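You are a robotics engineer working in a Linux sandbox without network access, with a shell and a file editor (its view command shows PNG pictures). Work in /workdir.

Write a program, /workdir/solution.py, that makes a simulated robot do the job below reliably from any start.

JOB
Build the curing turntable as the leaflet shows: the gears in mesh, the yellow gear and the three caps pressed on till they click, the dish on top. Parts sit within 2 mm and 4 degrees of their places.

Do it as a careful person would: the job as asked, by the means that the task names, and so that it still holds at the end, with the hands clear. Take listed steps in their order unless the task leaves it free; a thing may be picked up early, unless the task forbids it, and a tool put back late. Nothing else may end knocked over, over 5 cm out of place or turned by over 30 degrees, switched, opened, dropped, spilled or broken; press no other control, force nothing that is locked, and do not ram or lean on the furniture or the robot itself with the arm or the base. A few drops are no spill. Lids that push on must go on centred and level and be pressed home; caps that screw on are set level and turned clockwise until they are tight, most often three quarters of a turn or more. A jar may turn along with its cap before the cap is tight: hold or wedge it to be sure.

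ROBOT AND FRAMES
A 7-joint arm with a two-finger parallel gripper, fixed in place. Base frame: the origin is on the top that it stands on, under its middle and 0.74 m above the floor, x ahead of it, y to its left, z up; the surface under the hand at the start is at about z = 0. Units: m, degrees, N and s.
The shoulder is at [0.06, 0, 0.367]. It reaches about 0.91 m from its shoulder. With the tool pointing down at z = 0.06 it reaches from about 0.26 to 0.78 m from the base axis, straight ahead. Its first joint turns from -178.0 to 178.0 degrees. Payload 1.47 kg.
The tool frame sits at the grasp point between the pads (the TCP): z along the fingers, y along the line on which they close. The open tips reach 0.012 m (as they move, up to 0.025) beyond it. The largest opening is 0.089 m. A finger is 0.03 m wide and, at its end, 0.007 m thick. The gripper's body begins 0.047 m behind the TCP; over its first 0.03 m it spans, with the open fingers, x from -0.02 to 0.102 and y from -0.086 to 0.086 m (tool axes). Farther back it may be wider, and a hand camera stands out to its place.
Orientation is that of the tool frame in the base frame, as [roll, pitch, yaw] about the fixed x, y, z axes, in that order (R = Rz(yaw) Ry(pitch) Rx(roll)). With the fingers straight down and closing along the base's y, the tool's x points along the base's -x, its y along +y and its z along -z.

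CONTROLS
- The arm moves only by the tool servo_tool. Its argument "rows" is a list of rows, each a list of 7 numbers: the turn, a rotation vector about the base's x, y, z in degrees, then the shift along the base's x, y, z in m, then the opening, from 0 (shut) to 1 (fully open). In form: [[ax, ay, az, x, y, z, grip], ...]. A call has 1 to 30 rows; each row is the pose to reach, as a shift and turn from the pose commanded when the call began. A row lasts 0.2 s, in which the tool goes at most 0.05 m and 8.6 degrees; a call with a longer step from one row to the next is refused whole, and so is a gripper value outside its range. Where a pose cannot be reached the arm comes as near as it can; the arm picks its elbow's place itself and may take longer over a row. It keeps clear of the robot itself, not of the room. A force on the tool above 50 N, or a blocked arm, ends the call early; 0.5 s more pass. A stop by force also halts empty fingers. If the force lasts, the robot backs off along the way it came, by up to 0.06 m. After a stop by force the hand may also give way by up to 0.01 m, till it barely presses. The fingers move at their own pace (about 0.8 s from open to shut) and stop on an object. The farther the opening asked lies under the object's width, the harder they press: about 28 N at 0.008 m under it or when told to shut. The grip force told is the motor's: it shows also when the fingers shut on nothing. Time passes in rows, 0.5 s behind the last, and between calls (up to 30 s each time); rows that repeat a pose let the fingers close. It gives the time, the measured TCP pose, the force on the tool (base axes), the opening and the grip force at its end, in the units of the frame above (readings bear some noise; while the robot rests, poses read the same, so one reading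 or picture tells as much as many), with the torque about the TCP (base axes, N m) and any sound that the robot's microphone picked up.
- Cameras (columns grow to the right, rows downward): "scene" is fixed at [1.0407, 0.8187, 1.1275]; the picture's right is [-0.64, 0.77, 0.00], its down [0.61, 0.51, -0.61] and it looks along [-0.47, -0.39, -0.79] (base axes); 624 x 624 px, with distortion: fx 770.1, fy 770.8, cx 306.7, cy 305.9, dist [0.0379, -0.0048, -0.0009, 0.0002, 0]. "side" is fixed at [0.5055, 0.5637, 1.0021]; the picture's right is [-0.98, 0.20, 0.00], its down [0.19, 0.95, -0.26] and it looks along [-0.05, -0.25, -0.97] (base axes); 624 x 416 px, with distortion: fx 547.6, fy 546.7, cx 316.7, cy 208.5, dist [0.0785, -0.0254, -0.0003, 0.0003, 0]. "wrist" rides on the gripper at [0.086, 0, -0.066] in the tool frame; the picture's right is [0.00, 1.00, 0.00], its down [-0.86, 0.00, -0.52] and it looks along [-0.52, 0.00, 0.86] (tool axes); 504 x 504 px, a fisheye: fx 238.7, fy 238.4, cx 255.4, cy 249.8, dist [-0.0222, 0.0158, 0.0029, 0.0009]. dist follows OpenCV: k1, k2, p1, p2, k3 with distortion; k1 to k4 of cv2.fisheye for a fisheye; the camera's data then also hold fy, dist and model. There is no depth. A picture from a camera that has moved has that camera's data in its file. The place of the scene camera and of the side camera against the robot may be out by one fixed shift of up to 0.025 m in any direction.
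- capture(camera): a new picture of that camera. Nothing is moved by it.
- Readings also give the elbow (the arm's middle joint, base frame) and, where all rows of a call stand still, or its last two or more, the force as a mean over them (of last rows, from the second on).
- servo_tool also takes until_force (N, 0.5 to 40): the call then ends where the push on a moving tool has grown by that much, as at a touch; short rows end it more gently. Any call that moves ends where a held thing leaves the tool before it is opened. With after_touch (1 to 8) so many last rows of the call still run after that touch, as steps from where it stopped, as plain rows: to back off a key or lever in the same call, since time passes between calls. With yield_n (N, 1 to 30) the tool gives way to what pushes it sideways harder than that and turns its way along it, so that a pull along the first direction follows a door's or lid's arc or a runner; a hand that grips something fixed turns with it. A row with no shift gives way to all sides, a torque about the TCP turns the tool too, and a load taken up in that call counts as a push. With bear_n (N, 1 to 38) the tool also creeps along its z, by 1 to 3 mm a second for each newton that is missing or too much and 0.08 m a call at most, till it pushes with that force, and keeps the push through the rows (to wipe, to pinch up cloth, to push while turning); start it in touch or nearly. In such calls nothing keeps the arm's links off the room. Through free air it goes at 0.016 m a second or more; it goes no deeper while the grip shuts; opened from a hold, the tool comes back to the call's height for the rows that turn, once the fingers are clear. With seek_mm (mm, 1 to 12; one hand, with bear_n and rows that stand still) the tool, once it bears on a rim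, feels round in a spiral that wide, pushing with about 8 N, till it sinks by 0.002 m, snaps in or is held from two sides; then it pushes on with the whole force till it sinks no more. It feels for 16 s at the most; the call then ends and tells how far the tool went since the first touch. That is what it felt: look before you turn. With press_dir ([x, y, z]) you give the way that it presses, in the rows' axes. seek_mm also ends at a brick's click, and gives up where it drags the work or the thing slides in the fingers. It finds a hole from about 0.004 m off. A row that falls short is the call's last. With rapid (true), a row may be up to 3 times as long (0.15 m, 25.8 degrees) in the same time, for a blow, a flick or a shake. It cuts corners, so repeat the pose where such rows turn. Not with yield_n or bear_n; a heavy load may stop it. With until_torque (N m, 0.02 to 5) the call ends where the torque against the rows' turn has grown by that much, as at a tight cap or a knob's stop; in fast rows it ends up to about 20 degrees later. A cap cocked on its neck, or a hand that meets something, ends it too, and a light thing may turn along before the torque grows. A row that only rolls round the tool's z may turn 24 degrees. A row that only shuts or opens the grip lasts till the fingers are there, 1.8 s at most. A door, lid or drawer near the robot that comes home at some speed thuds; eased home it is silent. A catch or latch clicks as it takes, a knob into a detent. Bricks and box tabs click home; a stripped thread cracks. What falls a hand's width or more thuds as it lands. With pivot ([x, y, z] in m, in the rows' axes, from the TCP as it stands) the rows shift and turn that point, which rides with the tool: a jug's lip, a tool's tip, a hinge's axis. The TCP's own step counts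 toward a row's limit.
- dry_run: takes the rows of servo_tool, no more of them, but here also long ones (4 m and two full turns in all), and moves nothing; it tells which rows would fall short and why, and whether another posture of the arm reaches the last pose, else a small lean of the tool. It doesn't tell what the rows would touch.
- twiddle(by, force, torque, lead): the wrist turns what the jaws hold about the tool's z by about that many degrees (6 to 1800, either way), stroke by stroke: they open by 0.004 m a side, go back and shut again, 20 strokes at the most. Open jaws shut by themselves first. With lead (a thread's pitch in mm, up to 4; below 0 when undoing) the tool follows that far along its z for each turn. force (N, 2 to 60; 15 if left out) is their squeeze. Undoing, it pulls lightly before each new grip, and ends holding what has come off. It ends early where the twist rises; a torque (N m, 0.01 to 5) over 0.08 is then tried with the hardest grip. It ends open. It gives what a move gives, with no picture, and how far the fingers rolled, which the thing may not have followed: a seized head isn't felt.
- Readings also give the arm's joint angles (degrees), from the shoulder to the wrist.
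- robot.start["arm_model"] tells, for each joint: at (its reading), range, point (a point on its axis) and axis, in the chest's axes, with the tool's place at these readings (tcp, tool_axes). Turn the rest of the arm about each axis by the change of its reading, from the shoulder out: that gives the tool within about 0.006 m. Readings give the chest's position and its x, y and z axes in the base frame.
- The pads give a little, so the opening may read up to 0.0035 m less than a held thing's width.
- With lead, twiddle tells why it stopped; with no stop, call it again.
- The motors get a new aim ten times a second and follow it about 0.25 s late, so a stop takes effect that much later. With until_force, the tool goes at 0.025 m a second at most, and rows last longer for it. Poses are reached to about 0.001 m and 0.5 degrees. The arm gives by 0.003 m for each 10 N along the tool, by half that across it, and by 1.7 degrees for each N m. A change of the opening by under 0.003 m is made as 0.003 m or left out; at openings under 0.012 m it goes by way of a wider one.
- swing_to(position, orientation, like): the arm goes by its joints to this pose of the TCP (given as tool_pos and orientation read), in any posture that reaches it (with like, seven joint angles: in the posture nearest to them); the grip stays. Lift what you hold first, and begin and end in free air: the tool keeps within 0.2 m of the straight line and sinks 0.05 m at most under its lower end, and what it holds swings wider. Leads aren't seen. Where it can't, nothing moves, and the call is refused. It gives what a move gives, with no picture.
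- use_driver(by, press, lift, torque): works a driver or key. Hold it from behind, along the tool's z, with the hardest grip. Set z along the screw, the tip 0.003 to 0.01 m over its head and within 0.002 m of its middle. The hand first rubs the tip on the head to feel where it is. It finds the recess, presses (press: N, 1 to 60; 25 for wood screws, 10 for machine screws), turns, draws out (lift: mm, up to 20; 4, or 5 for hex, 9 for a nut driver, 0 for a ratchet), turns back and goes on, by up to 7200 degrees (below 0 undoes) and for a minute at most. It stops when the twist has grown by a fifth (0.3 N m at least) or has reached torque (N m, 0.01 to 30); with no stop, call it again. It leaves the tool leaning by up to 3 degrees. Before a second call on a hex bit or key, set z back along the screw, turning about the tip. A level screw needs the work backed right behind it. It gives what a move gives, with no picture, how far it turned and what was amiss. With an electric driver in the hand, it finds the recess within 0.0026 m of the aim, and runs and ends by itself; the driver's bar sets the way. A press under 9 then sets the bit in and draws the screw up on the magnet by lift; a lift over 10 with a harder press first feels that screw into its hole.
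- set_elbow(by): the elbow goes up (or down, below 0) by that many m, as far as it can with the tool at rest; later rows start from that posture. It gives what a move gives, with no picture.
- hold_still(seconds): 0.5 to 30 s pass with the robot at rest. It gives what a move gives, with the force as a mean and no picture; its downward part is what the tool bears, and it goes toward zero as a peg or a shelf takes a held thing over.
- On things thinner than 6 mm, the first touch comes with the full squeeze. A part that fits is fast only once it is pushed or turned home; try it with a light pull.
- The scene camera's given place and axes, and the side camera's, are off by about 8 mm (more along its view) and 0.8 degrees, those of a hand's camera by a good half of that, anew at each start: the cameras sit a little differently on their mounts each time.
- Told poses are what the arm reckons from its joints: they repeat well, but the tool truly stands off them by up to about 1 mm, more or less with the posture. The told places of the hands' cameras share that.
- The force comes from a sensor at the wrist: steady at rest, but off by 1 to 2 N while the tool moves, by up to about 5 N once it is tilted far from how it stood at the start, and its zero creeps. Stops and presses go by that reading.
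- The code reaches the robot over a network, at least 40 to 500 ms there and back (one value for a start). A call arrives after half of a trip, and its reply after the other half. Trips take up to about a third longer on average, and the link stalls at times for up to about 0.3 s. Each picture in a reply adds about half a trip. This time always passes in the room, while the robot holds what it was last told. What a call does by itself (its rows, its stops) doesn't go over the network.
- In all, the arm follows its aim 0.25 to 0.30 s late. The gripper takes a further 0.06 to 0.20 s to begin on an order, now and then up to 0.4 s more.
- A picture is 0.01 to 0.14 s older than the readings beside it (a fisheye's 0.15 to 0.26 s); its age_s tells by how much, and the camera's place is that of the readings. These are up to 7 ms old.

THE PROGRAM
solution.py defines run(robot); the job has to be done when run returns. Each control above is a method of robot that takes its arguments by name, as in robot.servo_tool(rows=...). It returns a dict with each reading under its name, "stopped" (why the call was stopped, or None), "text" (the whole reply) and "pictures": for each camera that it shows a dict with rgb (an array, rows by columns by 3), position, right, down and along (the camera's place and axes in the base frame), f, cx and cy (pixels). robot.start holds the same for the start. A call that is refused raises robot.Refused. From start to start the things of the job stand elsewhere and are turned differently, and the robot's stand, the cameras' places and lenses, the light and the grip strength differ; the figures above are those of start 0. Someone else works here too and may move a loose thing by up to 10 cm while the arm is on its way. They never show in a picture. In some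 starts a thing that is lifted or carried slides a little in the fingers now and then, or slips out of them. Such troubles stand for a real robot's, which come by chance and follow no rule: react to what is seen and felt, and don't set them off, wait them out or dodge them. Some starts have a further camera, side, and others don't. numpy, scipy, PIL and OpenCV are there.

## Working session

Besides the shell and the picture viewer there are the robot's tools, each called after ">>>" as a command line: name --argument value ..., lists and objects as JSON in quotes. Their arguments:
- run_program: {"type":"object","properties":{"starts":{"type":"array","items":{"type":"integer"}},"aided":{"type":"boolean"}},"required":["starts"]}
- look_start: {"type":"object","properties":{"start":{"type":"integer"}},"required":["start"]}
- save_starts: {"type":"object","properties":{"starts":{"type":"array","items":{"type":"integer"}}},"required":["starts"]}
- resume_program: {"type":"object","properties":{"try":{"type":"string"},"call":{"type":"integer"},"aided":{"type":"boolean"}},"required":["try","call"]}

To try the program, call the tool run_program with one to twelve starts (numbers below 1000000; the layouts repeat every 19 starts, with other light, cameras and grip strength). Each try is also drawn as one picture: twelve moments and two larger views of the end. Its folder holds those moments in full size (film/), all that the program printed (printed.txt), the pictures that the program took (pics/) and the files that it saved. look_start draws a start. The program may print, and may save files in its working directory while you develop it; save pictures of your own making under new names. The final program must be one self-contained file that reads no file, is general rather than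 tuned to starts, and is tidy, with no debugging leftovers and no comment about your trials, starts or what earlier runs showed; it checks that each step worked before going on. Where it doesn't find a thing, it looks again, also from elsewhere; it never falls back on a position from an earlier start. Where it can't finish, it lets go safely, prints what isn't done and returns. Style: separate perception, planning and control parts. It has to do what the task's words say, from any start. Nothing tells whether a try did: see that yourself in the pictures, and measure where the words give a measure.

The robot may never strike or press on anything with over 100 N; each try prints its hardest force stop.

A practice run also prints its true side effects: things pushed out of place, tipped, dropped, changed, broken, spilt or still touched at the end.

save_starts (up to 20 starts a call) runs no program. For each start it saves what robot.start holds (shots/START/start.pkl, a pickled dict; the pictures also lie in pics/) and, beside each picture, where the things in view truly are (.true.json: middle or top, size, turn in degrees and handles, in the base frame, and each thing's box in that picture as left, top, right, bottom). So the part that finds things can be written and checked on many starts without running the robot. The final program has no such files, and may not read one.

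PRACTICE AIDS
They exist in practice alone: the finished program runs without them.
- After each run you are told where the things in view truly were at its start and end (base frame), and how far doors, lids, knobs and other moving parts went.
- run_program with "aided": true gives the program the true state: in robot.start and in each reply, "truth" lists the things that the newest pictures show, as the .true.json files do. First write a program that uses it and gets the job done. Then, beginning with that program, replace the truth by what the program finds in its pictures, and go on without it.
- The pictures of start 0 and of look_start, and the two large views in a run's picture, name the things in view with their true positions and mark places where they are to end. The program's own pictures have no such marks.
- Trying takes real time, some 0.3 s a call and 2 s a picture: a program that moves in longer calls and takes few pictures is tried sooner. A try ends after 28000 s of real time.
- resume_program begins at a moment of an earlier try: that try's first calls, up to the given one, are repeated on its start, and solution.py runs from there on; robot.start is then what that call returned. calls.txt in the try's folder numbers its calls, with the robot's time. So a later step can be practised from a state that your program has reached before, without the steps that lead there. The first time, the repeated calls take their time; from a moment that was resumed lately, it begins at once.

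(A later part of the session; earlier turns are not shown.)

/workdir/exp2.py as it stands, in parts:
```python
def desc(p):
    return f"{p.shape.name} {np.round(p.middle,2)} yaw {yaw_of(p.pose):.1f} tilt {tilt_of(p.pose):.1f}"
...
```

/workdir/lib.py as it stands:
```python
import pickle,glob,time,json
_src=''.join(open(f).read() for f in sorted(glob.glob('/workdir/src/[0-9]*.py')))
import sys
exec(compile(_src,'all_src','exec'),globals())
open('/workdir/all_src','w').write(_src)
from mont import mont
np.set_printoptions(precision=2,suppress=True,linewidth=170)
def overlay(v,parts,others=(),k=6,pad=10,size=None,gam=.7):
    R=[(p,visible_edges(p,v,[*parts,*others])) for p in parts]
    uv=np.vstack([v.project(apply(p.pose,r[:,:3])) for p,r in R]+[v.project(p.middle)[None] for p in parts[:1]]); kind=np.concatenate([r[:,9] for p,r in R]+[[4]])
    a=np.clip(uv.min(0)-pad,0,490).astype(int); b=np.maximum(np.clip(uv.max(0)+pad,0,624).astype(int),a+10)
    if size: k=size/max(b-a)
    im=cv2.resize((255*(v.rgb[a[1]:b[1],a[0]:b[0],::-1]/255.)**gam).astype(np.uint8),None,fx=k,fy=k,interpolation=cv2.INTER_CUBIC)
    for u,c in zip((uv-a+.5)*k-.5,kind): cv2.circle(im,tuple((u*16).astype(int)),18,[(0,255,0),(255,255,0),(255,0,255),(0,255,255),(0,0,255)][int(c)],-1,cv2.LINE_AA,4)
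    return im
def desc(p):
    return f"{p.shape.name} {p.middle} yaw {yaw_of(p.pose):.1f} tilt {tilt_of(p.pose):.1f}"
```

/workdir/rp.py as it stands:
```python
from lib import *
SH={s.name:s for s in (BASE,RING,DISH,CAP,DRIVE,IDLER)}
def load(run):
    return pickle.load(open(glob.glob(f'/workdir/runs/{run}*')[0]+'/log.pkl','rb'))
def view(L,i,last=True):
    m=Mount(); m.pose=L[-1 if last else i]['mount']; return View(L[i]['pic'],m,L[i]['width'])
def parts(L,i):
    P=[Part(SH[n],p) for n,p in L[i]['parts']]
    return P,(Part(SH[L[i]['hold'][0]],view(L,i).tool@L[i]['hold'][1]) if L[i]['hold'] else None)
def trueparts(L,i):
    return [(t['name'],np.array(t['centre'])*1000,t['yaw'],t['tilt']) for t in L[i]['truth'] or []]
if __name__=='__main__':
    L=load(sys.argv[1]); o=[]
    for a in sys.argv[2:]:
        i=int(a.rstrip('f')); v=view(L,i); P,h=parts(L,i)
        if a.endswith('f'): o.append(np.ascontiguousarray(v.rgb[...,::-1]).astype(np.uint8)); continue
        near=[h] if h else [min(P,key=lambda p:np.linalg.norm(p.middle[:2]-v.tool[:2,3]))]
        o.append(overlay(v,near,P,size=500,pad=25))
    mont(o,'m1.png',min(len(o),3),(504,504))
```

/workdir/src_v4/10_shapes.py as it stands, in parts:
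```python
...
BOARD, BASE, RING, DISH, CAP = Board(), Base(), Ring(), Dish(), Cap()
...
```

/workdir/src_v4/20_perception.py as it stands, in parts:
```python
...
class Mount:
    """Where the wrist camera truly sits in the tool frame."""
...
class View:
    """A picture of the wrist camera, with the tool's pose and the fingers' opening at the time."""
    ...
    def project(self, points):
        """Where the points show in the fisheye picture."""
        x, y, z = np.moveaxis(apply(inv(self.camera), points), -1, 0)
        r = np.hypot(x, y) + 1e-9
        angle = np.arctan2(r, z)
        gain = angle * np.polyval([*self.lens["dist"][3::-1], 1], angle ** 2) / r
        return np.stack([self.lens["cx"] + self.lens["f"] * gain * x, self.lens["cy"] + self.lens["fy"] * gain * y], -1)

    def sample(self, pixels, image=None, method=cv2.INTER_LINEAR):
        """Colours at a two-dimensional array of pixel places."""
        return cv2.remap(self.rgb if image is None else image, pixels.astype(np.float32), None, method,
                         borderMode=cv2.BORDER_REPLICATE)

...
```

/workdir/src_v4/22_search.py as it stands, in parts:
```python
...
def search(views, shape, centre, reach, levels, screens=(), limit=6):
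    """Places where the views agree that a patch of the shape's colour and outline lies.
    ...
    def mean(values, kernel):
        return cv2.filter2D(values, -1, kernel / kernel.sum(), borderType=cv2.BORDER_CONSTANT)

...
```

>>> run_program --starts '[95,98,99,102,104,107]' --aided true

```text
start 95: the program ran to its end; ended at 1328 s after 748 calls; force stops 0; side effects: none; picture: runs/021_start95/film.png
truly, at the start (base frame, m): turntable base middle [0.419, 0.243, 0.047], turned -179.0 degrees; orange idler gear middle [0.306, 0.405, 0.014], turned -19.0 degrees; orange idler gear middle [0.241, 0.398, 0.016], turned 70.0 degrees; orange idler gear middle [0.169, 0.371, 0.017], turned -31.0 degrees; blue ring gear middle [0.595, 0.227, 0.025], turned -179.0 degrees; white drip dish middle [0.245, 0.218, 0.02], turned -179.0 degrees; yellow drive gear middle [0.387, 0.338, 0.017], turned 56.0 degrees; white axle cap middle [0.466, 0.367, 0.014], turned 128.0 degrees; white axle cap middle [0.623, 0.353, 0.014], turned -179.0 degrees; white axle cap middle [0.793, 0.239, 0.006], turned -137.0 degrees; turntable leaflet middle [0.595, -0.014, 0.133], turned -180.0 degrees; turntable kit board middle [0.419, 0.263, 0.004], turned -179.0 degrees
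truly, at the end (base frame, m): turntable base middle [0.42, 0.243, 0.047], turned -179.0 degrees; orange idler gear middle [0.421, 0.213, 0.07], turned 97.0 degrees; orange idler gear middle [0.445, 0.259, 0.07], turned 97.0 degrees; orange idler gear middle [0.393, 0.257, 0.07], turned -53.0 degrees; blue ring gear middle [0.42, 0.243, 0.077], turned -131.0 degrees; white drip dish middle [0.349, 0.237, 0.063], turned 137.0 degrees; yellow drive gear middle [0.42, 0.243, 0.07], turned 14.0 degrees; white axle cap middle [0.421, 0.213, 0.084], turned 113.0 degrees; white axle cap middle [0.445, 0.259, 0.084], turned -108.0 degrees; white axle cap middle [0.393, 0.258, 0.084], turned -114.0 degrees; turntable leaflet middle [0.595, -0.014, 0.133], turned -180.0 degrees; turntable kit board middle [0.419, 0.263, 0.004], turned -179.0 degrees; sanding block middle [0.95, 0.19, 0.125], turned -180.0 degrees; wax tin middle [0.94, 0.05, 0.122], turned -180.0 degrees; felt pad middle [0.94, -0.07, 0.128], turned -180.0 degrees; oak board middle [0.99, 0.35, 0.125], turned -180.0 degrees
drive gear: it slipped out of the fingers
idler: it has been moved
INJECT cap 0.93 [ 0. 30. 89.]
cap: it slipped out of the fingers
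INJECT dish 0.82 [ 44.   6. 109.]
dish: it slipped out of the fingers
dish: it was not found
dish: it was not found
dish: it was not found
dish: it was not found
dish: it was not found
dish: it was not found
Stopped (it was not found).  Not done: dish.
pictures 185 calls 748 cpu 334 elbow 160

start 98: the program ran to its end; ended at 844 s after 436 calls; force stops 0; side effects: turntable cap1 is still touched; turntable cap0 is still touched; picture: runs/021_start98/film.png
truly, at the start (base frame, m): turntable base middle [0.253, -0.409, 0.047], turned 14.0 degrees; orange idler gear middle [0.388, -0.341, 0.016], turned -49.0 degrees; orange idler gear middle [0.305, -0.257, 0.017], turned -132.0 degrees; orange idler gear middle [0.422, -0.141, 0.009], turned 131.0 degrees; blue ring gear middle [0.211, -0.588, 0.025], turned 91.0 degrees; white drip dish middle [0.207, -0.238, 0.02], turned 91.0 degrees; yellow drive gear middle [0.335, -0.522, 0.017], turned 91.0 degrees; white axle cap middle [0.401, -0.477, 0.007], turned -87.0 degrees; white axle cap middle [0.336, -0.618, 0.014], turned 91.0 degrees; white axle cap middle [0.149, -0.663, 0.014], turned -105.0 degrees; turntable kit board middle [0.249, -0.412, 0.004], turned 91.0 degrees
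truly, at the end (base frame, m): turntable base middle [0.253, -0.41, 0.047], turned 14.0 degrees; orange idler gear middle [0.246, -0.381, 0.07], turned 105.0 degrees; orange idler gear middle [0.232, -0.431, 0.07], turned -105.0 degrees; orange idler gear middle [0.282, -0.418, 0.07], turned 75.0 degrees; blue ring gear middle [0.211, -0.588, 0.025], turned 91.0 degrees; white drip dish middle [0.207, -0.238, 0.02], turned 91.0 degrees; yellow drive gear middle [0.253, -0.41, 0.07], turned 117.0 degrees; white axle cap middle [0.246, -0.381, 0.084], turned 139.0 degrees; white axle cap middle [0.34, -0.608, 0.032], turned 92.0 degrees; white axle cap middle [0.15, -0.664, 0.014], turned -105.0 degrees; turntable kit board middle [0.249, -0.413, 0.004], turned 91.0 degrees; cell kit board middle [0.223, -0.535, -0.244], turned 90.0 degrees; turntable leaflet middle [-0.01, -0.58, 0.133], turned 90.0 degrees; sanding block middle [0.19, -0.95, 0.125], turned 90.0 degrees; oak board middle [0.35, -0.99, 0.125], turned 90.0 degrees
drive gear: it has been moved
INJECT drive gear 0.46 [  10. -100.   39.]
drive gear: it slipped out of the fingers
INJECT idler 0.79 [30. 47. 91.]
idler: it slipped out of the fingers
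INJECT cap 0.72 [-10. -72.  61.]
cap: it slipped out of the fingers
['the wrist leant on something, up to 46 N', 'stopped in row 12: the arm was blocked (hand on something outside); the commanded pose is now the measured one']
cap: the arm was stopped on its way
['the wrist leant on something, up to 6 N']
['the wrist leant on something, up to 40 N']
['the wrist leant on something, up to 36 N', 'stopped in row 6: the arm was blocked (hand on something outside); the commanded pose is now the measured one']
cap: the arm was stopped on its way
['the wrist leant on something, up to 9 N']
['the wrist leant on something, up to 9 N']
['the wrist leant on something, up to 43 N', 'stopped in row 6: the arm was blocked (hand on something outside); the commanded pose is now the measured one']
cap: the arm was stopped on its way
['the wrist leant on something, up to 10 N']
['the wrist leant on something, up to 54 N', 'stopped in row 3: the arm was blocked (hand on something outside); the commanded pose is now the measured one']
cap: the arm was stopped on its way
['the wrist leant on something, up to 21 N']
['the wrist leant on something, up to 59 N']
['the wrist leant on something, up to 44 N', 'stopped in row 6: the arm was blocked (hand on something outside); the commanded pose is now the measured one']
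cap: the arm was stopped on its way
['the wrist leant on something, up to 6 N']
['the wrist leant on something, up to 26 N']
['the wrist leant on something, up to 53 N', 'stopped in row 6: the arm was blocked (hand on something outside); the commanded pose is now the measured one']
cap: the arm was stopped on its way
Stopped (the arm was stopped on its way).  Not done: cap, cap, ring, dish.
['the wrist leant on something, up to 37 N', 'stopped in row 6: the arm was blocked (hand on something outside); the commanded pose is now the measured one']
pictures 97 calls 436 cpu 229 elbow 53

start 99: the program ran to its end; ended at 45 s after 30 calls; force stops 0; side effects: none; picture: runs/021_start99/film.png
truly, at the start (base frame, m): turntable base middle [0.318, 0.235, 0.047], turned 99.0 degrees; orange idler gear middle [0.289, 0.404, 0.015], turned -1.0 degrees; orange idler gear middle [0.223, 0.392, 0.017], turned -20.0 degrees; orange idler gear middle [0.081, 0.317, 0.017], turned 36.0 degrees; blue ring gear middle [0.525, 0.223, 0.025], turned -180.0 degrees; white drip dish middle [0.175, 0.222, 0.02], turned -180.0 degrees; yellow drive gear middle [0.36, 0.366, 0.017], turned -114.0 degrees; white axle cap middle [0.412, 0.332, 0.014], turned -160.0 degrees; white axle cap middle [0.428, 0.393, 0.014], turned -144.0 degrees; white axle cap middle [0.712, 0.279, 0.006], turned 134.0 degrees; turntable kit board middle [0.35, 0.262, 0.004], turned -180.0 degrees; turntable leaflet middle [0.557, -0.012, 0.133], turned 179.0 degrees
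truly, at the end (base frame, m): turntable base middle [0.318, 0.235, 0.047], turned 99.0 degrees; orange idler gear middle [0.289, 0.404, 0.015], turned -1.0 degrees; orange idler gear middle [0.223, 0.392, 0.017], turned -20.0 degrees; orange idler gear middle [0.081, 0.317, 0.017], turned 36.0 degrees; blue ring gear middle [0.525, 0.223, 0.025], turned -180.0 degrees; white drip dish middle [0.175, 0.222, 0.02], turned -180.0 degrees; yellow drive gear middle [0.36, 0.366, 0.017], turned -114.0 degrees; white axle cap middle [0.412, 0.332, 0.014], turned -160.0 degrees; white axle cap middle [0.428, 0.393, 0.014], turned -144.0 degrees; white axle cap middle [0.712, 0.279, 0.006], turned 134.0 degrees; turntable leaflet middle [0.557, -0.012, 0.133], turned 179.0 degrees; sanding block middle [0.9, 0.19, 0.125], turned -180.0 degrees; wax tin middle [0.89, 0.05, 0.122], turned -180.0 degrees; turntable kit board middle [0.35, 0.262, 0.004], turned -180.0 degrees
Stopped (the base was not found).  Not done: drive gear, idler, idler, idler, cap, cap, cap, ring, dish.
pictures 9 calls 30 cpu 7 elbow 2

start 102: the program ran to its end; ended at 1314 s after 686 calls; force stops 0; side effects: none; picture: runs/021_start102/film.png
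truly, at the start (base frame, m): turntable base middle [0.235, -0.429, 0.047], turned 99.0 degrees; orange idler gear middle [0.377, -0.304, 0.017], turned -43.0 degrees; orange idler gear middle [0.379, -0.089, 0.009], turned 140.0 degrees; orange idler gear middle [0.423, -0.21, 0.013], turned -123.0 degrees; blue ring gear middle [0.23, -0.585, 0.025], turned 90.0 degrees; white drip dish middle [0.23, -0.235, 0.02], turned 90.0 degrees; yellow drive gear middle [0.361, -0.364, 0.017], turned -87.0 degrees; white axle cap middle [0.348, -0.461, 0.014], turned -28.0 degrees; white axle cap middle [0.352, -0.401, 0.014], turned -175.0 degrees; white axle cap middle [0.355, -0.662, 0.014], turned 90.0 degrees; turntable kit board middle [0.27, -0.41, 0.004], turned 90.0 degrees; turntable leaflet middle [0.002, -0.584, 0.133], turned 92.0 degrees
truly, at the end (base frame, m): turntable base middle [0.235, -0.43, 0.047], turned 99.0 degrees; orange idler gear middle [0.206, -0.434, 0.07], turned 42.0 degrees; orange idler gear middle [0.246, -0.402, 0.07], turned 101.0 degrees; orange idler gear middle [0.254, -0.453, 0.07], turned -79.0 degrees; blue ring gear middle [0.246, -0.509, 0.06], turned 137.0 degrees; white drip dish middle [0.23, -0.235, 0.02], turned 90.0 degrees; yellow drive gear middle [0.235, -0.43, 0.07], turned -67.0 degrees; white axle cap middle [0.246, -0.402, 0.084], turned 15.0 degrees; white axle cap middle [0.206, -0.434, 0.084], turned 166.0 degrees; white axle cap middle [0.254, -0.453, 0.084], turned 17.0 degrees; turntable kit board middle [0.27, -0.41, 0.004], turned 90.0 degrees; turntable leaflet middle [-0.053, -0.577, 0.133], turned 98.0 degrees
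INJECT drive gear 1.0 [ 0.  0. 90.]
drive gear: it slipped out of the fingers
INJECT idler 0.79 [ 30. -55.  64.]
idler: it slipped out of the fingers
INJECT cap 0.88 [-6. 20. 89.]
cap: it slipped out of the fingers
cap: the fingers met something beside it
INJECT ring 0.78 [-36.   2. 105.]
ring: it slipped out of the fingers
ring: there is no room to take it
ring: there is no room to take it
ring: there is no room to take it
ring: there is no room to take it
ring: there is no room to take it
ring: there is no room to take it
Stopped (there is no room to take it).  Not done: ring, dish.
pictures 159 calls 686 cpu 331 elbow 170

start 104: the program ran to its end; ended at 1197 s after 601 calls; force stops 0; side effects: none; picture: runs/021_start104/film.png
truly, at the start (base frame, m): turntable base middle [0.339, -0.026, 0.047], turned 102.0 degrees; orange idler gear middle [0.409, 0.12, 0.017], turned -72.0 degrees; orange idler gear middle [0.25, 0.335, 0.009], turned -66.0 degrees; orange idler gear middle [0.32, 0.175, 0.017], turned -10.0 degrees; blue ring gear middle [0.47, -0.145, 0.025], turned 135.0 degrees; white drip dish middle [0.223, 0.102, 0.02], turned 135.0 degrees; yellow drive gear middle [0.481, 0.105, 0.014], turned -23.0 degrees; white axle cap middle [0.548, -0.046, 0.014], turned 135.0 degrees; white axle cap middle [0.433, 0.073, 0.014], turned 172.0 degrees; white axle cap middle [0.695, -0.139, 0.006], turned 0.0 degrees; turntable leaflet middle [0.299, -0.293, 0.133], turned 136.0 degrees; turntable kit board middle [0.375, 0.007, 0.004], turned 135.0 degrees; sanding block middle [0.7, -0.431, 0.125], turned 135.0 degrees; wax tin middle [0.594, -0.523, 0.122], turned 135.0 degrees
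truly, at the end (base frame, m): turntable base middle [0.339, -0.026, 0.047], turned 102.0 degrees; orange idler gear middle [0.31, -0.032, 0.07], turned -19.0 degrees; orange idler gear middle [0.349, 0.003, 0.07], turned -108.0 degrees; orange idler gear middle [0.36, -0.048, 0.07], turned -18.0 degrees; blue ring gear middle [0.47, -0.145, 0.025], turned 135.0 degrees; white drip dish middle [0.223, 0.103, 0.02], turned 135.0 degrees; yellow drive gear middle [0.339, -0.026, 0.07], turned -63.0 degrees; white axle cap middle [0.31, -0.032, 0.084], turned 153.0 degrees; white axle cap middle [0.413, -0.026, 0.015], turned 19.0 degrees; white axle cap middle [0.359, -0.048, 0.084], turned -40.0 degrees; turntable kit board middle [0.375, 0.007, 0.004], turned 135.0 degrees; turntable leaflet middle [0.299, -0.293, 0.133], turned 136.0 degrees; sanding block middle [0.7, -0.431, 0.125], turned 135.0 degrees
INJECT drive gear 0.82 [  8. -52.  77.]
drive gear: it slipped out of the fingers
INJECT idler 0.82 [ 21. -11.  91.]
idler: it slipped out of the fingers
INJECT cap 0.62 [ 22. -35.  89.]
cap: it slipped out of the fingers
cap: there is no room to take it
cap: there is no room to take it
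cap: there is no room to take it
cap: there is no room to take it
cap: there is no room to take it
cap: there is no room to take it
Stopped (there is no room to take it).  Not done: cap, ring, dish.
pictures 148 calls 601 cpu 292 elbow 50

start 107: the program ran to its end; ended at 1128 s after 602 calls; force stops 0; side effects: none; picture: runs/021_start107/film.png
truly, at the start (base frame, m): turntable base middle [0.25, -0.31, 0.047], turned 90.0 degrees; orange idler gear middle [0.393, -0.225, 0.017], turned -41.0 degrees; orange idler gear middle [0.319, 0.002, 0.009], turned -50.0 degrees; orange idler gear middle [0.355, -0.134, 0.017], turned 151.0 degrees; blue ring gear middle [0.23, -0.485, 0.025], turned 90.0 degrees; white drip dish middle [0.23, -0.135, 0.02], turned 90.0 degrees; yellow drive gear middle [0.345, -0.371, 0.017], turned -98.0 degrees; white axle cap middle [0.381, -0.282, 0.014], turned -78.0 degrees; white axle cap middle [0.355, -0.516, 0.014], turned 90.0 degrees; white axle cap middle [0.355, -0.562, 0.014], turned 90.0 degrees; turntable kit board middle [0.27, -0.31, 0.004], turned 90.0 degrees
truly, at the end (base frame, m): turntable base middle [0.25, -0.31, 0.047], turned 90.0 degrees; orange idler gear middle [0.22, -0.311, 0.07], turned 36.0 degrees; orange idler gear middle [0.265, -0.284, 0.07], turned -146.0 degrees; orange idler gear middle [0.265, -0.337, 0.07], turned 155.0 degrees; blue ring gear middle [0.23, -0.485, 0.025], turned 90.0 degrees; white drip dish middle [0.23, -0.135, 0.02], turned 90.0 degrees; yellow drive gear middle [0.25, -0.31, 0.07], turned -109.0 degrees; white axle cap middle [0.32, -0.285, 0.015], turned -41.0 degrees; white axle cap middle [0.22, -0.31, 0.084], turned 90.0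 degrees; white axle cap middle [0.265, -0.336, 0.084], turned 69.0 degrees; turntable kit board middle [0.27, -0.31, 0.004], turned 90.0 degrees; turntable leaflet middle [0.011, -0.427, 0.133], turned 90.0 degrees
idler: it slipped out of the fingers
INJECT cap 0.44 [ 19. -73.  61.]
cap: it slipped out of the fingers
cap: there is no room to take it
cap: it has been moved
cap: there is no room to take it
cap: there is no room to take it
cap: there is no room to take it
cap: there is no room to take it
cap: there is no room to take it
cap: there is no room to take it
Stopped (there is no room to take it).  Not done: cap, ring, dish.
pictures 145 calls 602 cpu 225 elbow 61
```

```bash
cd /workdir; cut -c1-200 runs/021_start99/trace.txt | grep -v "^ *#"; python rp.py 021_start99 0f 1f 3f; cat > t31.py <<'E'
from t8 import *
L=load(sys.argv[1])
for ids in ((0,1),(2,3,4),(5,6,7,8)):
    V=[View(L[i]['pic'],Mount(),L[i]['width']) for i in ids]; c=np.mean([v.tool[:3,3] for v in V],0)
    print([(round(s,2),desc(p)) for s,p in search(V,BOARD,c,550,[0.0])])
    print([(round(s,2),desc(p)) for s,p in search(V,BASE,np.array([350,262,0]),330,[8.0])])
for name,p in dict(board=(350,300,8),board2=(450,290,8),wood=(400,440,0),wood2=(680,300,0),base=(350,260,60)).items():
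    v=View(L[0]['pic'],Mount(),88); print(name,v.sample(v.project(np.array([[p]],float)))[0,0])
E
python t31.py 021_start99
```

```text
> find_base 
  < find_board False
  < find_board False
  < find_board False
  ! find_base Failure('the base was not found')
> free_hand 
[]
[]
[]
[]
[]
[(0.2, 'base [356.  216.   46.5] yaw 66.0 tilt 0.0')]
board [45.9  46.21 46.53]
board2 [107.75 101.75  91.5 ]
wood [166.38 151.38 126.38]
wood2 [107.59 101.18  90.59]
base [43.45 43.73 44.95]
```

View /workdir/m1.png

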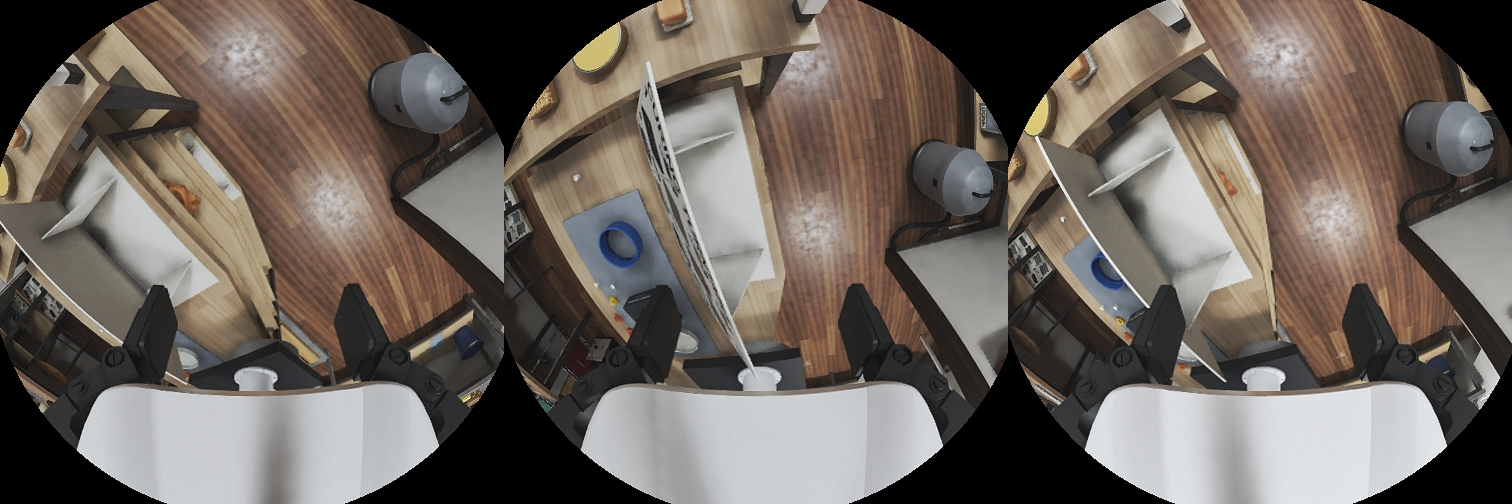

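```bash
cd /workdir && ls && wc -l src/*.py && cat mk.sh && cat src/00_head.py src/10_shapes.py
```

```text
__pycache__
a1.py
a2.py
a3.py
a4.py
a5.py
a6.py
all_src
cam.py
ed.py
exp1.py
exp2.py
exp3.py
exp4.py
exp5.py
exp6.py
explib.py
fin.py
g1.py
g2.py
g3.py
geo.py
inj.py
lib.py
m1.png
m2.png
m4.pkl
mk.sh
mont.py
pics
pp.py
q.pkl
q2.pkl
res.py
room.py
rp.py
runs
s.txt
shots
solution.py
src
src_v1
src_v2
src_v3
src_v4
start0
state.py
t1.py
t10.py
t11.py
t12.py
t13.py
t14.py
t15.py
t16.py
t17.py
t18.py
t19.py
t2.py
t20.py
t21.py
t22.py
t23.py
t24.py
t25.py
t26.py
t27.py
t28.py
t29.py
t3.py
t30.py
t31.py
t4.py
t5.py
t6.py
t7.py
t8.py
t9.py
tr.py
tru.py
v1.py
v2.py
v3.py
x.txt
  122 src/00_head.py
  324 src/10_shapes.py
  205 src/20_perception.py
   97 src/22_search.py
  299 src/24_bench.py
  148 src/30_planning.py
  246 src/32_handling.py
  158 src/40_control.py
  308 src/50_job.py
   73 src/dev.py
 1980 total
#!/bin/bash
cd /workdir; cat src/[0-9]*.py src/dev.py "$@" > solution.py; python -m py_compile solution.py && python -m pyflakes solution.py 2>/dev/null | head
"""Builds the curing turntable: drive gear, idlers, caps, ring gear, dish.

Lengths are in millimetres, angles in degrees and forces in newtons; only the
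class Arm speaks metres to the robot.  Poses are 4 x 4 matrices.
"""
from collections import Counter
from contextlib import suppress
from dataclasses import dataclass, replace
from functools import cache
from itertools import product

import cv2
import numpy as np
from scipy import ndimage
from scipy.spatial.transform import Rotation

UP = np.array([0.0, 0.0, 1.0])


class Failure(Exception):
    """A step did not work."""


# =============================================================================
# Geometry
# =============================================================================

def frame(place=(0, 0, 0), turn=(0, 0, 0)):
    """The pose with this origin and this rotation vector."""
    pose = np.eye(4)
    pose[:3, :3] = Rotation.from_rotvec(np.array(turn, float), degrees=True).as_matrix()
    pose[:3, 3] = place
    return pose


def spin(angle):
    return frame(turn=(0, 0, angle))


def inv(pose):
    return np.linalg.inv(pose)


def apply(pose, points):
    return np.asarray(points) @ pose[:3, :3].T + pose[:3, 3]


def lifted(pose, height):
    return frame(height * UP) @ pose


def turn_between(a, b):
    """The rotation vector, in base axes, that takes pose a to pose b."""
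    return Rotation.from_matrix(b[:3, :3] @ a[:3, :3].T).as_rotvec(degrees=True)


def unit(vectors):
    return vectors / (np.linalg.norm(vectors, axis=-1, keepdims=True) + 1e-12)


def wrap(angle, period=360.0):
    return (angle + period / 2) % period - period / 2


def along(angle):
    """Level unit vectors that point at these angles."""
    a = np.radians(angle)
    return np.stack([np.cos(a), np.sin(a), np.zeros_like(a)], -1)


def bearing(vector):
    return np.degrees(np.arctan2(vector[..., 1], vector[..., 0]))


def yaw_of(pose):
    return float(bearing(pose[:3, 0]))


def tilt_of(pose):
    return float(np.degrees(np.arccos(np.clip(pose[2, 2], -1, 1))))


def level_gap(a, b):
    return float(np.linalg.norm(np.asarray(a)[:2] - np.asarray(b)[:2]))


def pointing(axis):
    """The least rotation that takes the z axis to this direction."""
    normal = np.cross(UP, axis)
    angle = np.degrees(np.arctan2(np.linalg.norm(normal), axis[2]))
    return frame(turn=angle * (unit(normal) if np.linalg.norm(normal) > 1e-9 else along(0.0)))


def line(start, goal, step=30.0, turn_step=7.5):
    """Poses at even steps from start to goal, without the start."""
    shift, turn = goal[:3, 3] - start[:3, 3], turn_between(start, goal)
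    count = int(np.ceil(max(np.linalg.norm(shift) / step, np.linalg.norm(turn) / turn_step, 1)))
    return [frame(start[:3, 3] + share * shift, share * turn) @ frame(-start[:3, 3]) @ start
            for share in np.arange(1, count + 1) / count]


FLIP = frame(turn=(180, 0, 0))


def tool_pose(place, heading, lean=0.0):
    """Fingers down, the camera's side towards heading, the tips leaning that way."""
    return frame(place, heading * UP) @ frame(turn=(0, -lean, 0)) @ FLIP


# The hand, in the tool frame.
FULL_OPENING = 88.7
SHOULDER = np.array([60.0, 0.0, 367.0])
NOMINAL_MOUNT = frame((86.5, 0, -66.0), (0, -31.16, 0)) @ spin(90)


def tip_reach(opening):
    """How far the finger tips reach beyond the TCP; the linkage swings them."""
    return float(np.sqrt(55.0 ** 2 - (opening / 2 - 9.0) ** 2) - 30.0)


def azimuth(place):
    return float(bearing(np.asarray(place)[:2] - SHOULDER[:2]))


# =============================================================================
# Shapes of the kit and of the hand
# =============================================================================
# A shape has its origin in the middle of its underside.  It tells which points
# are solid and lists its edges as rows of: point, tangent, outward direction,
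# kind, weight.  `clear` is the support that a clear sight of it gets; let go
# at a tilt under one of its `tipping` angles, it falls into a more upright stance.

OUTLINE, CREASE, BRIGHT, DARK = range(4)
BOARD_TOP = 8.0


def edge_rows(points, tangents, outward, kind, weight=1.0):
    rows = np.empty((len(points), 11))
    rows[:, 0:3], rows[:, 3:6], rows[:, 6:9] = points, tangents, outward
    rows[:, 9], rows[:, 10] = kind, weight
    return rows


def circle(radius, height, kind, centre=(0, 0), spacing=1.5, weight=1.0):
    angles = np.linspace(0, 360, int(2 * np.pi * radius / spacing), endpoint=False)
    out = along(angles)
    return edge_rows(radius * out + [*centre[:2], height], along(angles + 90), out, kind, weight)


def segment(a, b, kind, count, weight=1.0):
    a, b = np.array(a, float), np.array(b, float)
    shares = (np.arange(count)[:, None] + 0.5) / count
    return edge_rows(a + shares * (b - a), unit(b - a), 0, kind, weight)


def flanks(radius, low, high, eye, kind, centre=(0, 0), weight=1.0):
    """The two lines along which the eye sees a cylinder's side end."""
    offset = eye[:2] - centre[:2]
    half = np.degrees(np.arccos(min(1.0, radius / (np.linalg.norm(offset) + 1e-9))))
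    feet = [radius * along(bearing(offset) + side * half) + [*centre[:2], 0] for side in (1, -1)]
    count = max(3, int((high - low) / 2))
    return np.vstack([segment(foot + low * UP, foot + high * UP, kind, count, weight) for foot in feet])


def repeated(rows, count):
    """The edges copied round the z axis."""
    copies = []
    for angle in np.arange(count) * 360 / count:
        copy = rows.copy()
        copy[:, :9] = apply(spin(angle), rows[:, :9].reshape(-1, 3)).reshape(-1, 9)
        copies.append(copy)
    return np.vstack(copies)


def cylindrical(points):
    return np.hypot(points[..., 0], points[..., 1]), points[..., 2]


@dataclass
class Patch:
    """How a shape looks from above: a band of its colour, and a band round it that lacks it.

    Flaws narrower than `hole` cells, such as a bore, are overlooked, and so are
    differences among the `dull` per cent of the surroundings that are least like its colour.
    """
    height: float
    inside: tuple
    around: tuple
    cell: float
    sides: tuple = None
    yaws: tuple = (0.0,)
    hole: int = 1
    dull: float = 50.0

    def kernels(self, yaw):
        """The bands lie at these distances from the middle, or from a rectangle with these sides."""
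        size = np.hypot(*(np.array(self.sides or (0, 0)) / 2 + self.around[1])) if self.sides else self.around[1]
        steps = self.cell * np.arange(-int(size / self.cell), int(size / self.cell) + 1)
        points = apply(spin(-yaw), np.stack([*np.meshgrid(steps, steps), np.zeros((len(steps),) * 2)], -1))[..., :2]
        distance = (np.abs(points) - np.array(self.sides) / 2).max(-1) if self.sides else np.linalg.norm(points, axis=-1)
        return [((distance >= low) & (distance <= high)).astype(np.float32) for low, high in (self.inside, self.around)]


class Gear:
    radius, height, teeth = 17.3, 18.0, 12
    patch, clear, tipping = Patch(9.0, (0, 14), (22, 28), 2.5), 0.76, (66, 93)
    root, face, hub, roof = 11.9, 10.0, 8.0, 1.5
    stations, half_widths = (11.7, 14.3, 17.3), (1.5, 1.6, 0.6)

    def __init__(self, name, colour, bore):
        self.name, self.colour, self.bore = name, colour, bore

    def solid(self, points):
        r, z = cylindrical(points)
        across = np.abs(r * np.radians(wrap(bearing(points), 360 / self.teeth)))
        taper = np.minimum(1, np.minimum(z, self.face - z) / self.roof)
        tooth = (r < self.radius) & (across < taper * np.interp(r, self.stations, self.half_widths))
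        return (z > 0) & (((z < self.face) & (tooth | (r < self.root))) | ((z < self.height) & (r < self.hub)))

    def edges(self, eye):
        tooth = []
        for side in (1, -1):
            corners = np.column_stack([self.stations, side * np.array(self.half_widths), np.zeros(3)])
            for z in (self.roof, self.face - self.roof):
                tooth += [segment(a + z * UP, b + z * UP, OUTLINE, 2) for a, b in zip(corners, corners[1:])]
            tooth += [segment(c + self.roof * UP, c + (self.face - self.roof) * UP, OUTLINE, 3) for c in corners[1:]]
        return np.vstack([repeated(np.vstack(tooth), self.teeth),
                          circle(self.root, 0, OUTLINE), circle(self.root, self.face, OUTLINE),
                          circle(self.hub, self.height, BRIGHT, spacing=1.0),
                          circle(self.bore, self.height, DARK, spacing=0.7)])


class Cap:
    name, colour, radius, height, teeth = "cap", "white", 6.9, 11.0, 0
    bore, bevel = 2.9, 0.4
    patch, clear, tipping = Patch(8.0, (0, 5.1), (11, 16), 2.5, hole=3), 0.68, (36, 120)

    def solid(self, points):
        r, z = cylindrical(points)
        return (r < self.radius) & (z > 0) & (z < self.height)

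    def edges(self, eye):
        return np.vstack([circle(self.radius, self.height - self.bevel, CREASE, spacing=1.0),
                          circle(self.radius, self.bevel, CREASE, spacing=1.0),
                          flanks(self.radius, 1, self.height - 1, eye, OUTLINE)])


class Ring:
    name, colour, radius, height, teeth = "ring", "blue", 54.0, 33.0, 36
    patch, clear, tipping = Patch(25.0, (46, 54), (64, 72), 4.0), 0.45, (30,)
    inner, face, pinch = 49.0, 10.0, 14.0
    stations, half_widths = (43.0, 48.0), (0.7, 2.4)

    def solid(self, points):
        r, z = cylindrical(points)
        across = np.abs(r * np.radians(wrap(bearing(points), 360 / self.teeth)))
        tooth = (r > self.stations[0]) & (across < np.interp(r, self.stations, self.half_widths))
        band = (z < self.face) & (tooth | (r > self.stations[1]))
        return (z > 0) & (r < self.radius) & (band | ((z < self.height) & (r > self.inner)))

    def edges(self, eye):
        tooth = []
        for side in (1, -1):
            tip, foot = np.column_stack([self.stations, side * np.array(self.half_widths), np.zeros(2)])
            tooth += [segment(tip + z * UP, foot + z * UP, OUTLINE, 2) for z in (0, self.face)]
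            tooth.append(segment(tip, tip + self.face * UP, OUTLINE, 2))
        return np.vstack([repeated(np.vstack(tooth), self.teeth),
                          circle(self.radius, self.height, OUTLINE, spacing=3),
                          circle(self.inner, self.height, DARK, spacing=3),
                          circle(self.radius, 0, OUTLINE, spacing=3),
                          flanks(self.radius, 2, self.height - 2, eye, OUTLINE)])


class Dish:
    name, colour, radius, height, teeth = "dish", "white", 57.2, 23.0, 0
    patch, clear, tipping = Patch(17.0, (0, 56), (63, 72), 4.0), 0.65, (30,)
    inner, underside, floor, spigot, pinch = 54.0, 6.0, 8.8, 48.0, 11.5

    def solid(self, points):
        r, z = cylindrical(points)
        wall = (r > self.inner) & (z < self.height)
        return ((r < self.radius) & (z > self.underside) & (wall | (z < self.floor))
                | (r < self.spigot) & (z > 0) & (z < self.floor))

    def edges(self, eye):
        return np.vstack([circle(self.radius, self.height, CREASE, spacing=3),
                          circle(self.inner, self.height, DARK, spacing=3),
                          circle(self.radius, self.underside, OUTLINE, spacing=3, weight=0.5),
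                          flanks(self.radius, self.underside + 2, self.height - 2, eye, OUTLINE)])


class Base:
    """The motor box.  Axle 0 is the drive shaft, axles 1 to 3 carry the idlers."""
    name, colour, radius, height = "base", "dark", 83.5, 77.0
    patch = Patch(48.0, (-25, -4), (14, 24), 4.0, (118, 118), tuple(np.arange(0.0, 90, 6)))
    half, deck, seat, bevel = 59.0, 52.0, 53.0, 3.5
    axles = np.vstack([np.zeros(3), 30.0 * along(np.array([90.0, 210.0, 330.0]))])
    axle_radii, axle_tops, collars = (2.3, 2.9, 2.9, 2.9), (68.3, 77.0, 77.0, 77.0), (5.0, 6.0, 6.0, 6.0)

    def solid(self, points):
        z = points[..., 2]
        inside = (np.abs(points[..., :2]).max(-1) < self.half - 0.3 * self.bevel) & (z < self.deck - 0.3 * self.bevel)
        for axle, radius, top in zip(self.axles, self.axle_radii, self.axle_tops):
            inside |= (cylindrical(points - axle)[0] < radius) & (z < top)
        return inside & (z > 0)

    def edges(self, eye):
        rows = []
        core = self.half - self.bevel
        for angle in range(0, 360, 90):
            out, side = along(float(angle)), along(angle + 90.0)
            for middle, run, span, hint in (
                    (core * out + (self.deck - self.bevel) * UP, side, core - 3, out + UP),
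                    (core * out + self.bevel * UP, side, core - 3, out - UP),
                    (core * (out + side) + self.deck / 2 * UP, UP, self.deck / 2 - 4, out + side)):
                normal = unit(np.cross(run, eye - middle))
                normal *= np.sign(normal @ hint)
                if normal @ unit(hint) > 0.72:
                    middle = middle + self.bevel * normal
                    rows.append(segment(middle - span * run, middle + span * run, CREASE, int(span / 2), 0.5))
        for axle, radius, top, collar in zip(self.axles, self.axle_radii, self.axle_tops, self.collars):
            rows.append(circle(collar, self.seat, BRIGHT, axle, spacing=1.2))
            rows.append(flanks(radius, self.seat + 3, top - 2, eye, CREASE, axle, weight=0.4))
        return np.vstack(rows)


class Board:
    """The sheet that the kit is laid out on."""
    name, colour, radius, height = "board", "grey", 311.0, BOARD_TOP
    half = np.array([280.0, 135.0])
    corners = np.column_stack([half * [(1, 1), (-1, 1), (-1, -1), (1, -1)], np.full(4, BOARD_TOP)])
    patch = Patch(BOARD_TOP, (-25, -3), (3, 21), 6.0, (560, 270), tuple(np.arange(0.0, 180, 3)), dull=0)

    def solid(self, points):
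        return np.all(np.abs(points[..., :2]) < self.half, axis=-1) & (points[..., 2] > 0) & (points[..., 2] < self.height)

    def edges(self, eye):
        return np.vstack([segment(a, b, CREASE, 40) for a, b in zip(self.corners, np.roll(self.corners, 1, 0))])


BOARD, BASE, RING, DISH, CAP = Board(), Base(), Ring(), Dish(), Cap()
DRIVE, IDLER = Gear("drive gear", "yellow", 2.65), Gear("idler", "orange", 3.2)


class Part:
    """A shape at a pose.  A part that has a carrier moves along with it.

    Fitting shifts and turns it in its pivot frame: at its middle, unless another is given.
    """

    def __init__(self, shape, pose, carrier=None, pivot=None):
        self.shape, self.carrier = shape, carrier
        self.pose = pose
        self.pivot = frame(shape.height / 2 * UP) if pivot is None else inv(pose) @ pivot

    @property
    def pose(self):
        return self.local if self.carrier is None else self.carrier.pose @ self.local

    @pose.setter
    def pose(self, pose):
        self.local = pose if self.carrier is None else inv(self.carrier.pose) @ pose

    @property
    def middle(self):
        return apply(self.pose, self.shape.height / 2 * UP)

    @property
    def points(self):
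        return apply(self.pose, skin(self.shape))


@cache
def skin(shape):
    """Points all over a shape's surface."""
    cell = float(np.clip(shape.radius / 16, 0.7, 3.0))
    steps = cell * np.arange(-int(shape.radius / cell) - 1, int(shape.radius / cell) + 2)
    heights = np.linspace(0.01, shape.height - 0.01, int(shape.height / cell) + 1)
    grid = np.stack(np.meshgrid(steps, steps, heights), -1)
    solid = shape.solid(grid)
    return grid[solid & ~ndimage.binary_erosion(solid)]


@dataclass(frozen=True)
class Slot:
    """A place in the turntable: the shape that goes there, its axle and its height on the base.

    A part that stops less than `leeway` above that height has found its way in.
    """
    shape: object
    axle: int
    height: float
    leeway: float
    clicks: bool = False

    def pose(self, base):
        return base.pose @ frame(BASE.axles[self.axle] + self.height * UP)


STEPS = (Slot(DRIVE, 0, 53.0, 5.0, clicks=True),
         *(Slot(IDLER, axle, 53.0, 4.0) for axle in (1, 2, 3)),
         *(Slot(CAP, axle, 71.0, 3.2, clicks=True) for axle in (1, 2, 3)),
         Slot(RING, 0, 52.0, 4.5),
         Slot(DISH, 0, 79.0, 3.2))


@dataclass(eq=False)
class Hold:
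    """A part between the fingers: its pose in the tool frame, and the fingers' opening on it and off it.

    From a ready hold the part can be built in; `lay` is the tilt at which it was found.
    """
    shape: object
    pose: np.ndarray
    width: float
    opening: float
    ready: bool = True
    lay: float = 0.0

    @property
    def lean(self):
        """The lean of the tool at which the part is upright."""
        return float(np.degrees(np.arctan2(-self.pose[0, 2], -self.pose[2, 2])))

    def pivot(self, tool):
        """The frame between the finger tips."""
        return tool @ frame((tip_reach(self.width) - 3) * UP)


@cache
def hand_boxes(opening):
    """Boxes (low corner, high corner) that enclose the hand, in the tool frame."""
    tip, face = tip_reach(opening), opening / 2
    boxes = [((-22, -face - 44, -80), (104, face + 44, -47)), ((-45, -60, -260), (104, 60, -80))]
    for half_x, inside, outside, low, high in ((15.2, 0, 7.2, -20, 0), (15.5, 0, 12, -38, -20),
                                               (17, 0, 25, -50, -38), (19, -6, 43, -72, -50)):
        for side in (1, -1):
            y = sorted([side * (face + inside), side * (face + outside)])
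            boxes.append(((-half_x, y[0], tip + low), (half_x, y[1], tip + high)))
    return np.array(boxes, float)


def hand_points(opening, spacing):
    """Points all through the lower part of the hand, in the tool frame."""
    return np.vstack([list(product(*(np.linspace(low, high, int((high - low) / spacing) + 2) for low, high in box.T)))
                      for box in np.maximum(hand_boxes(opening), -150)])
```

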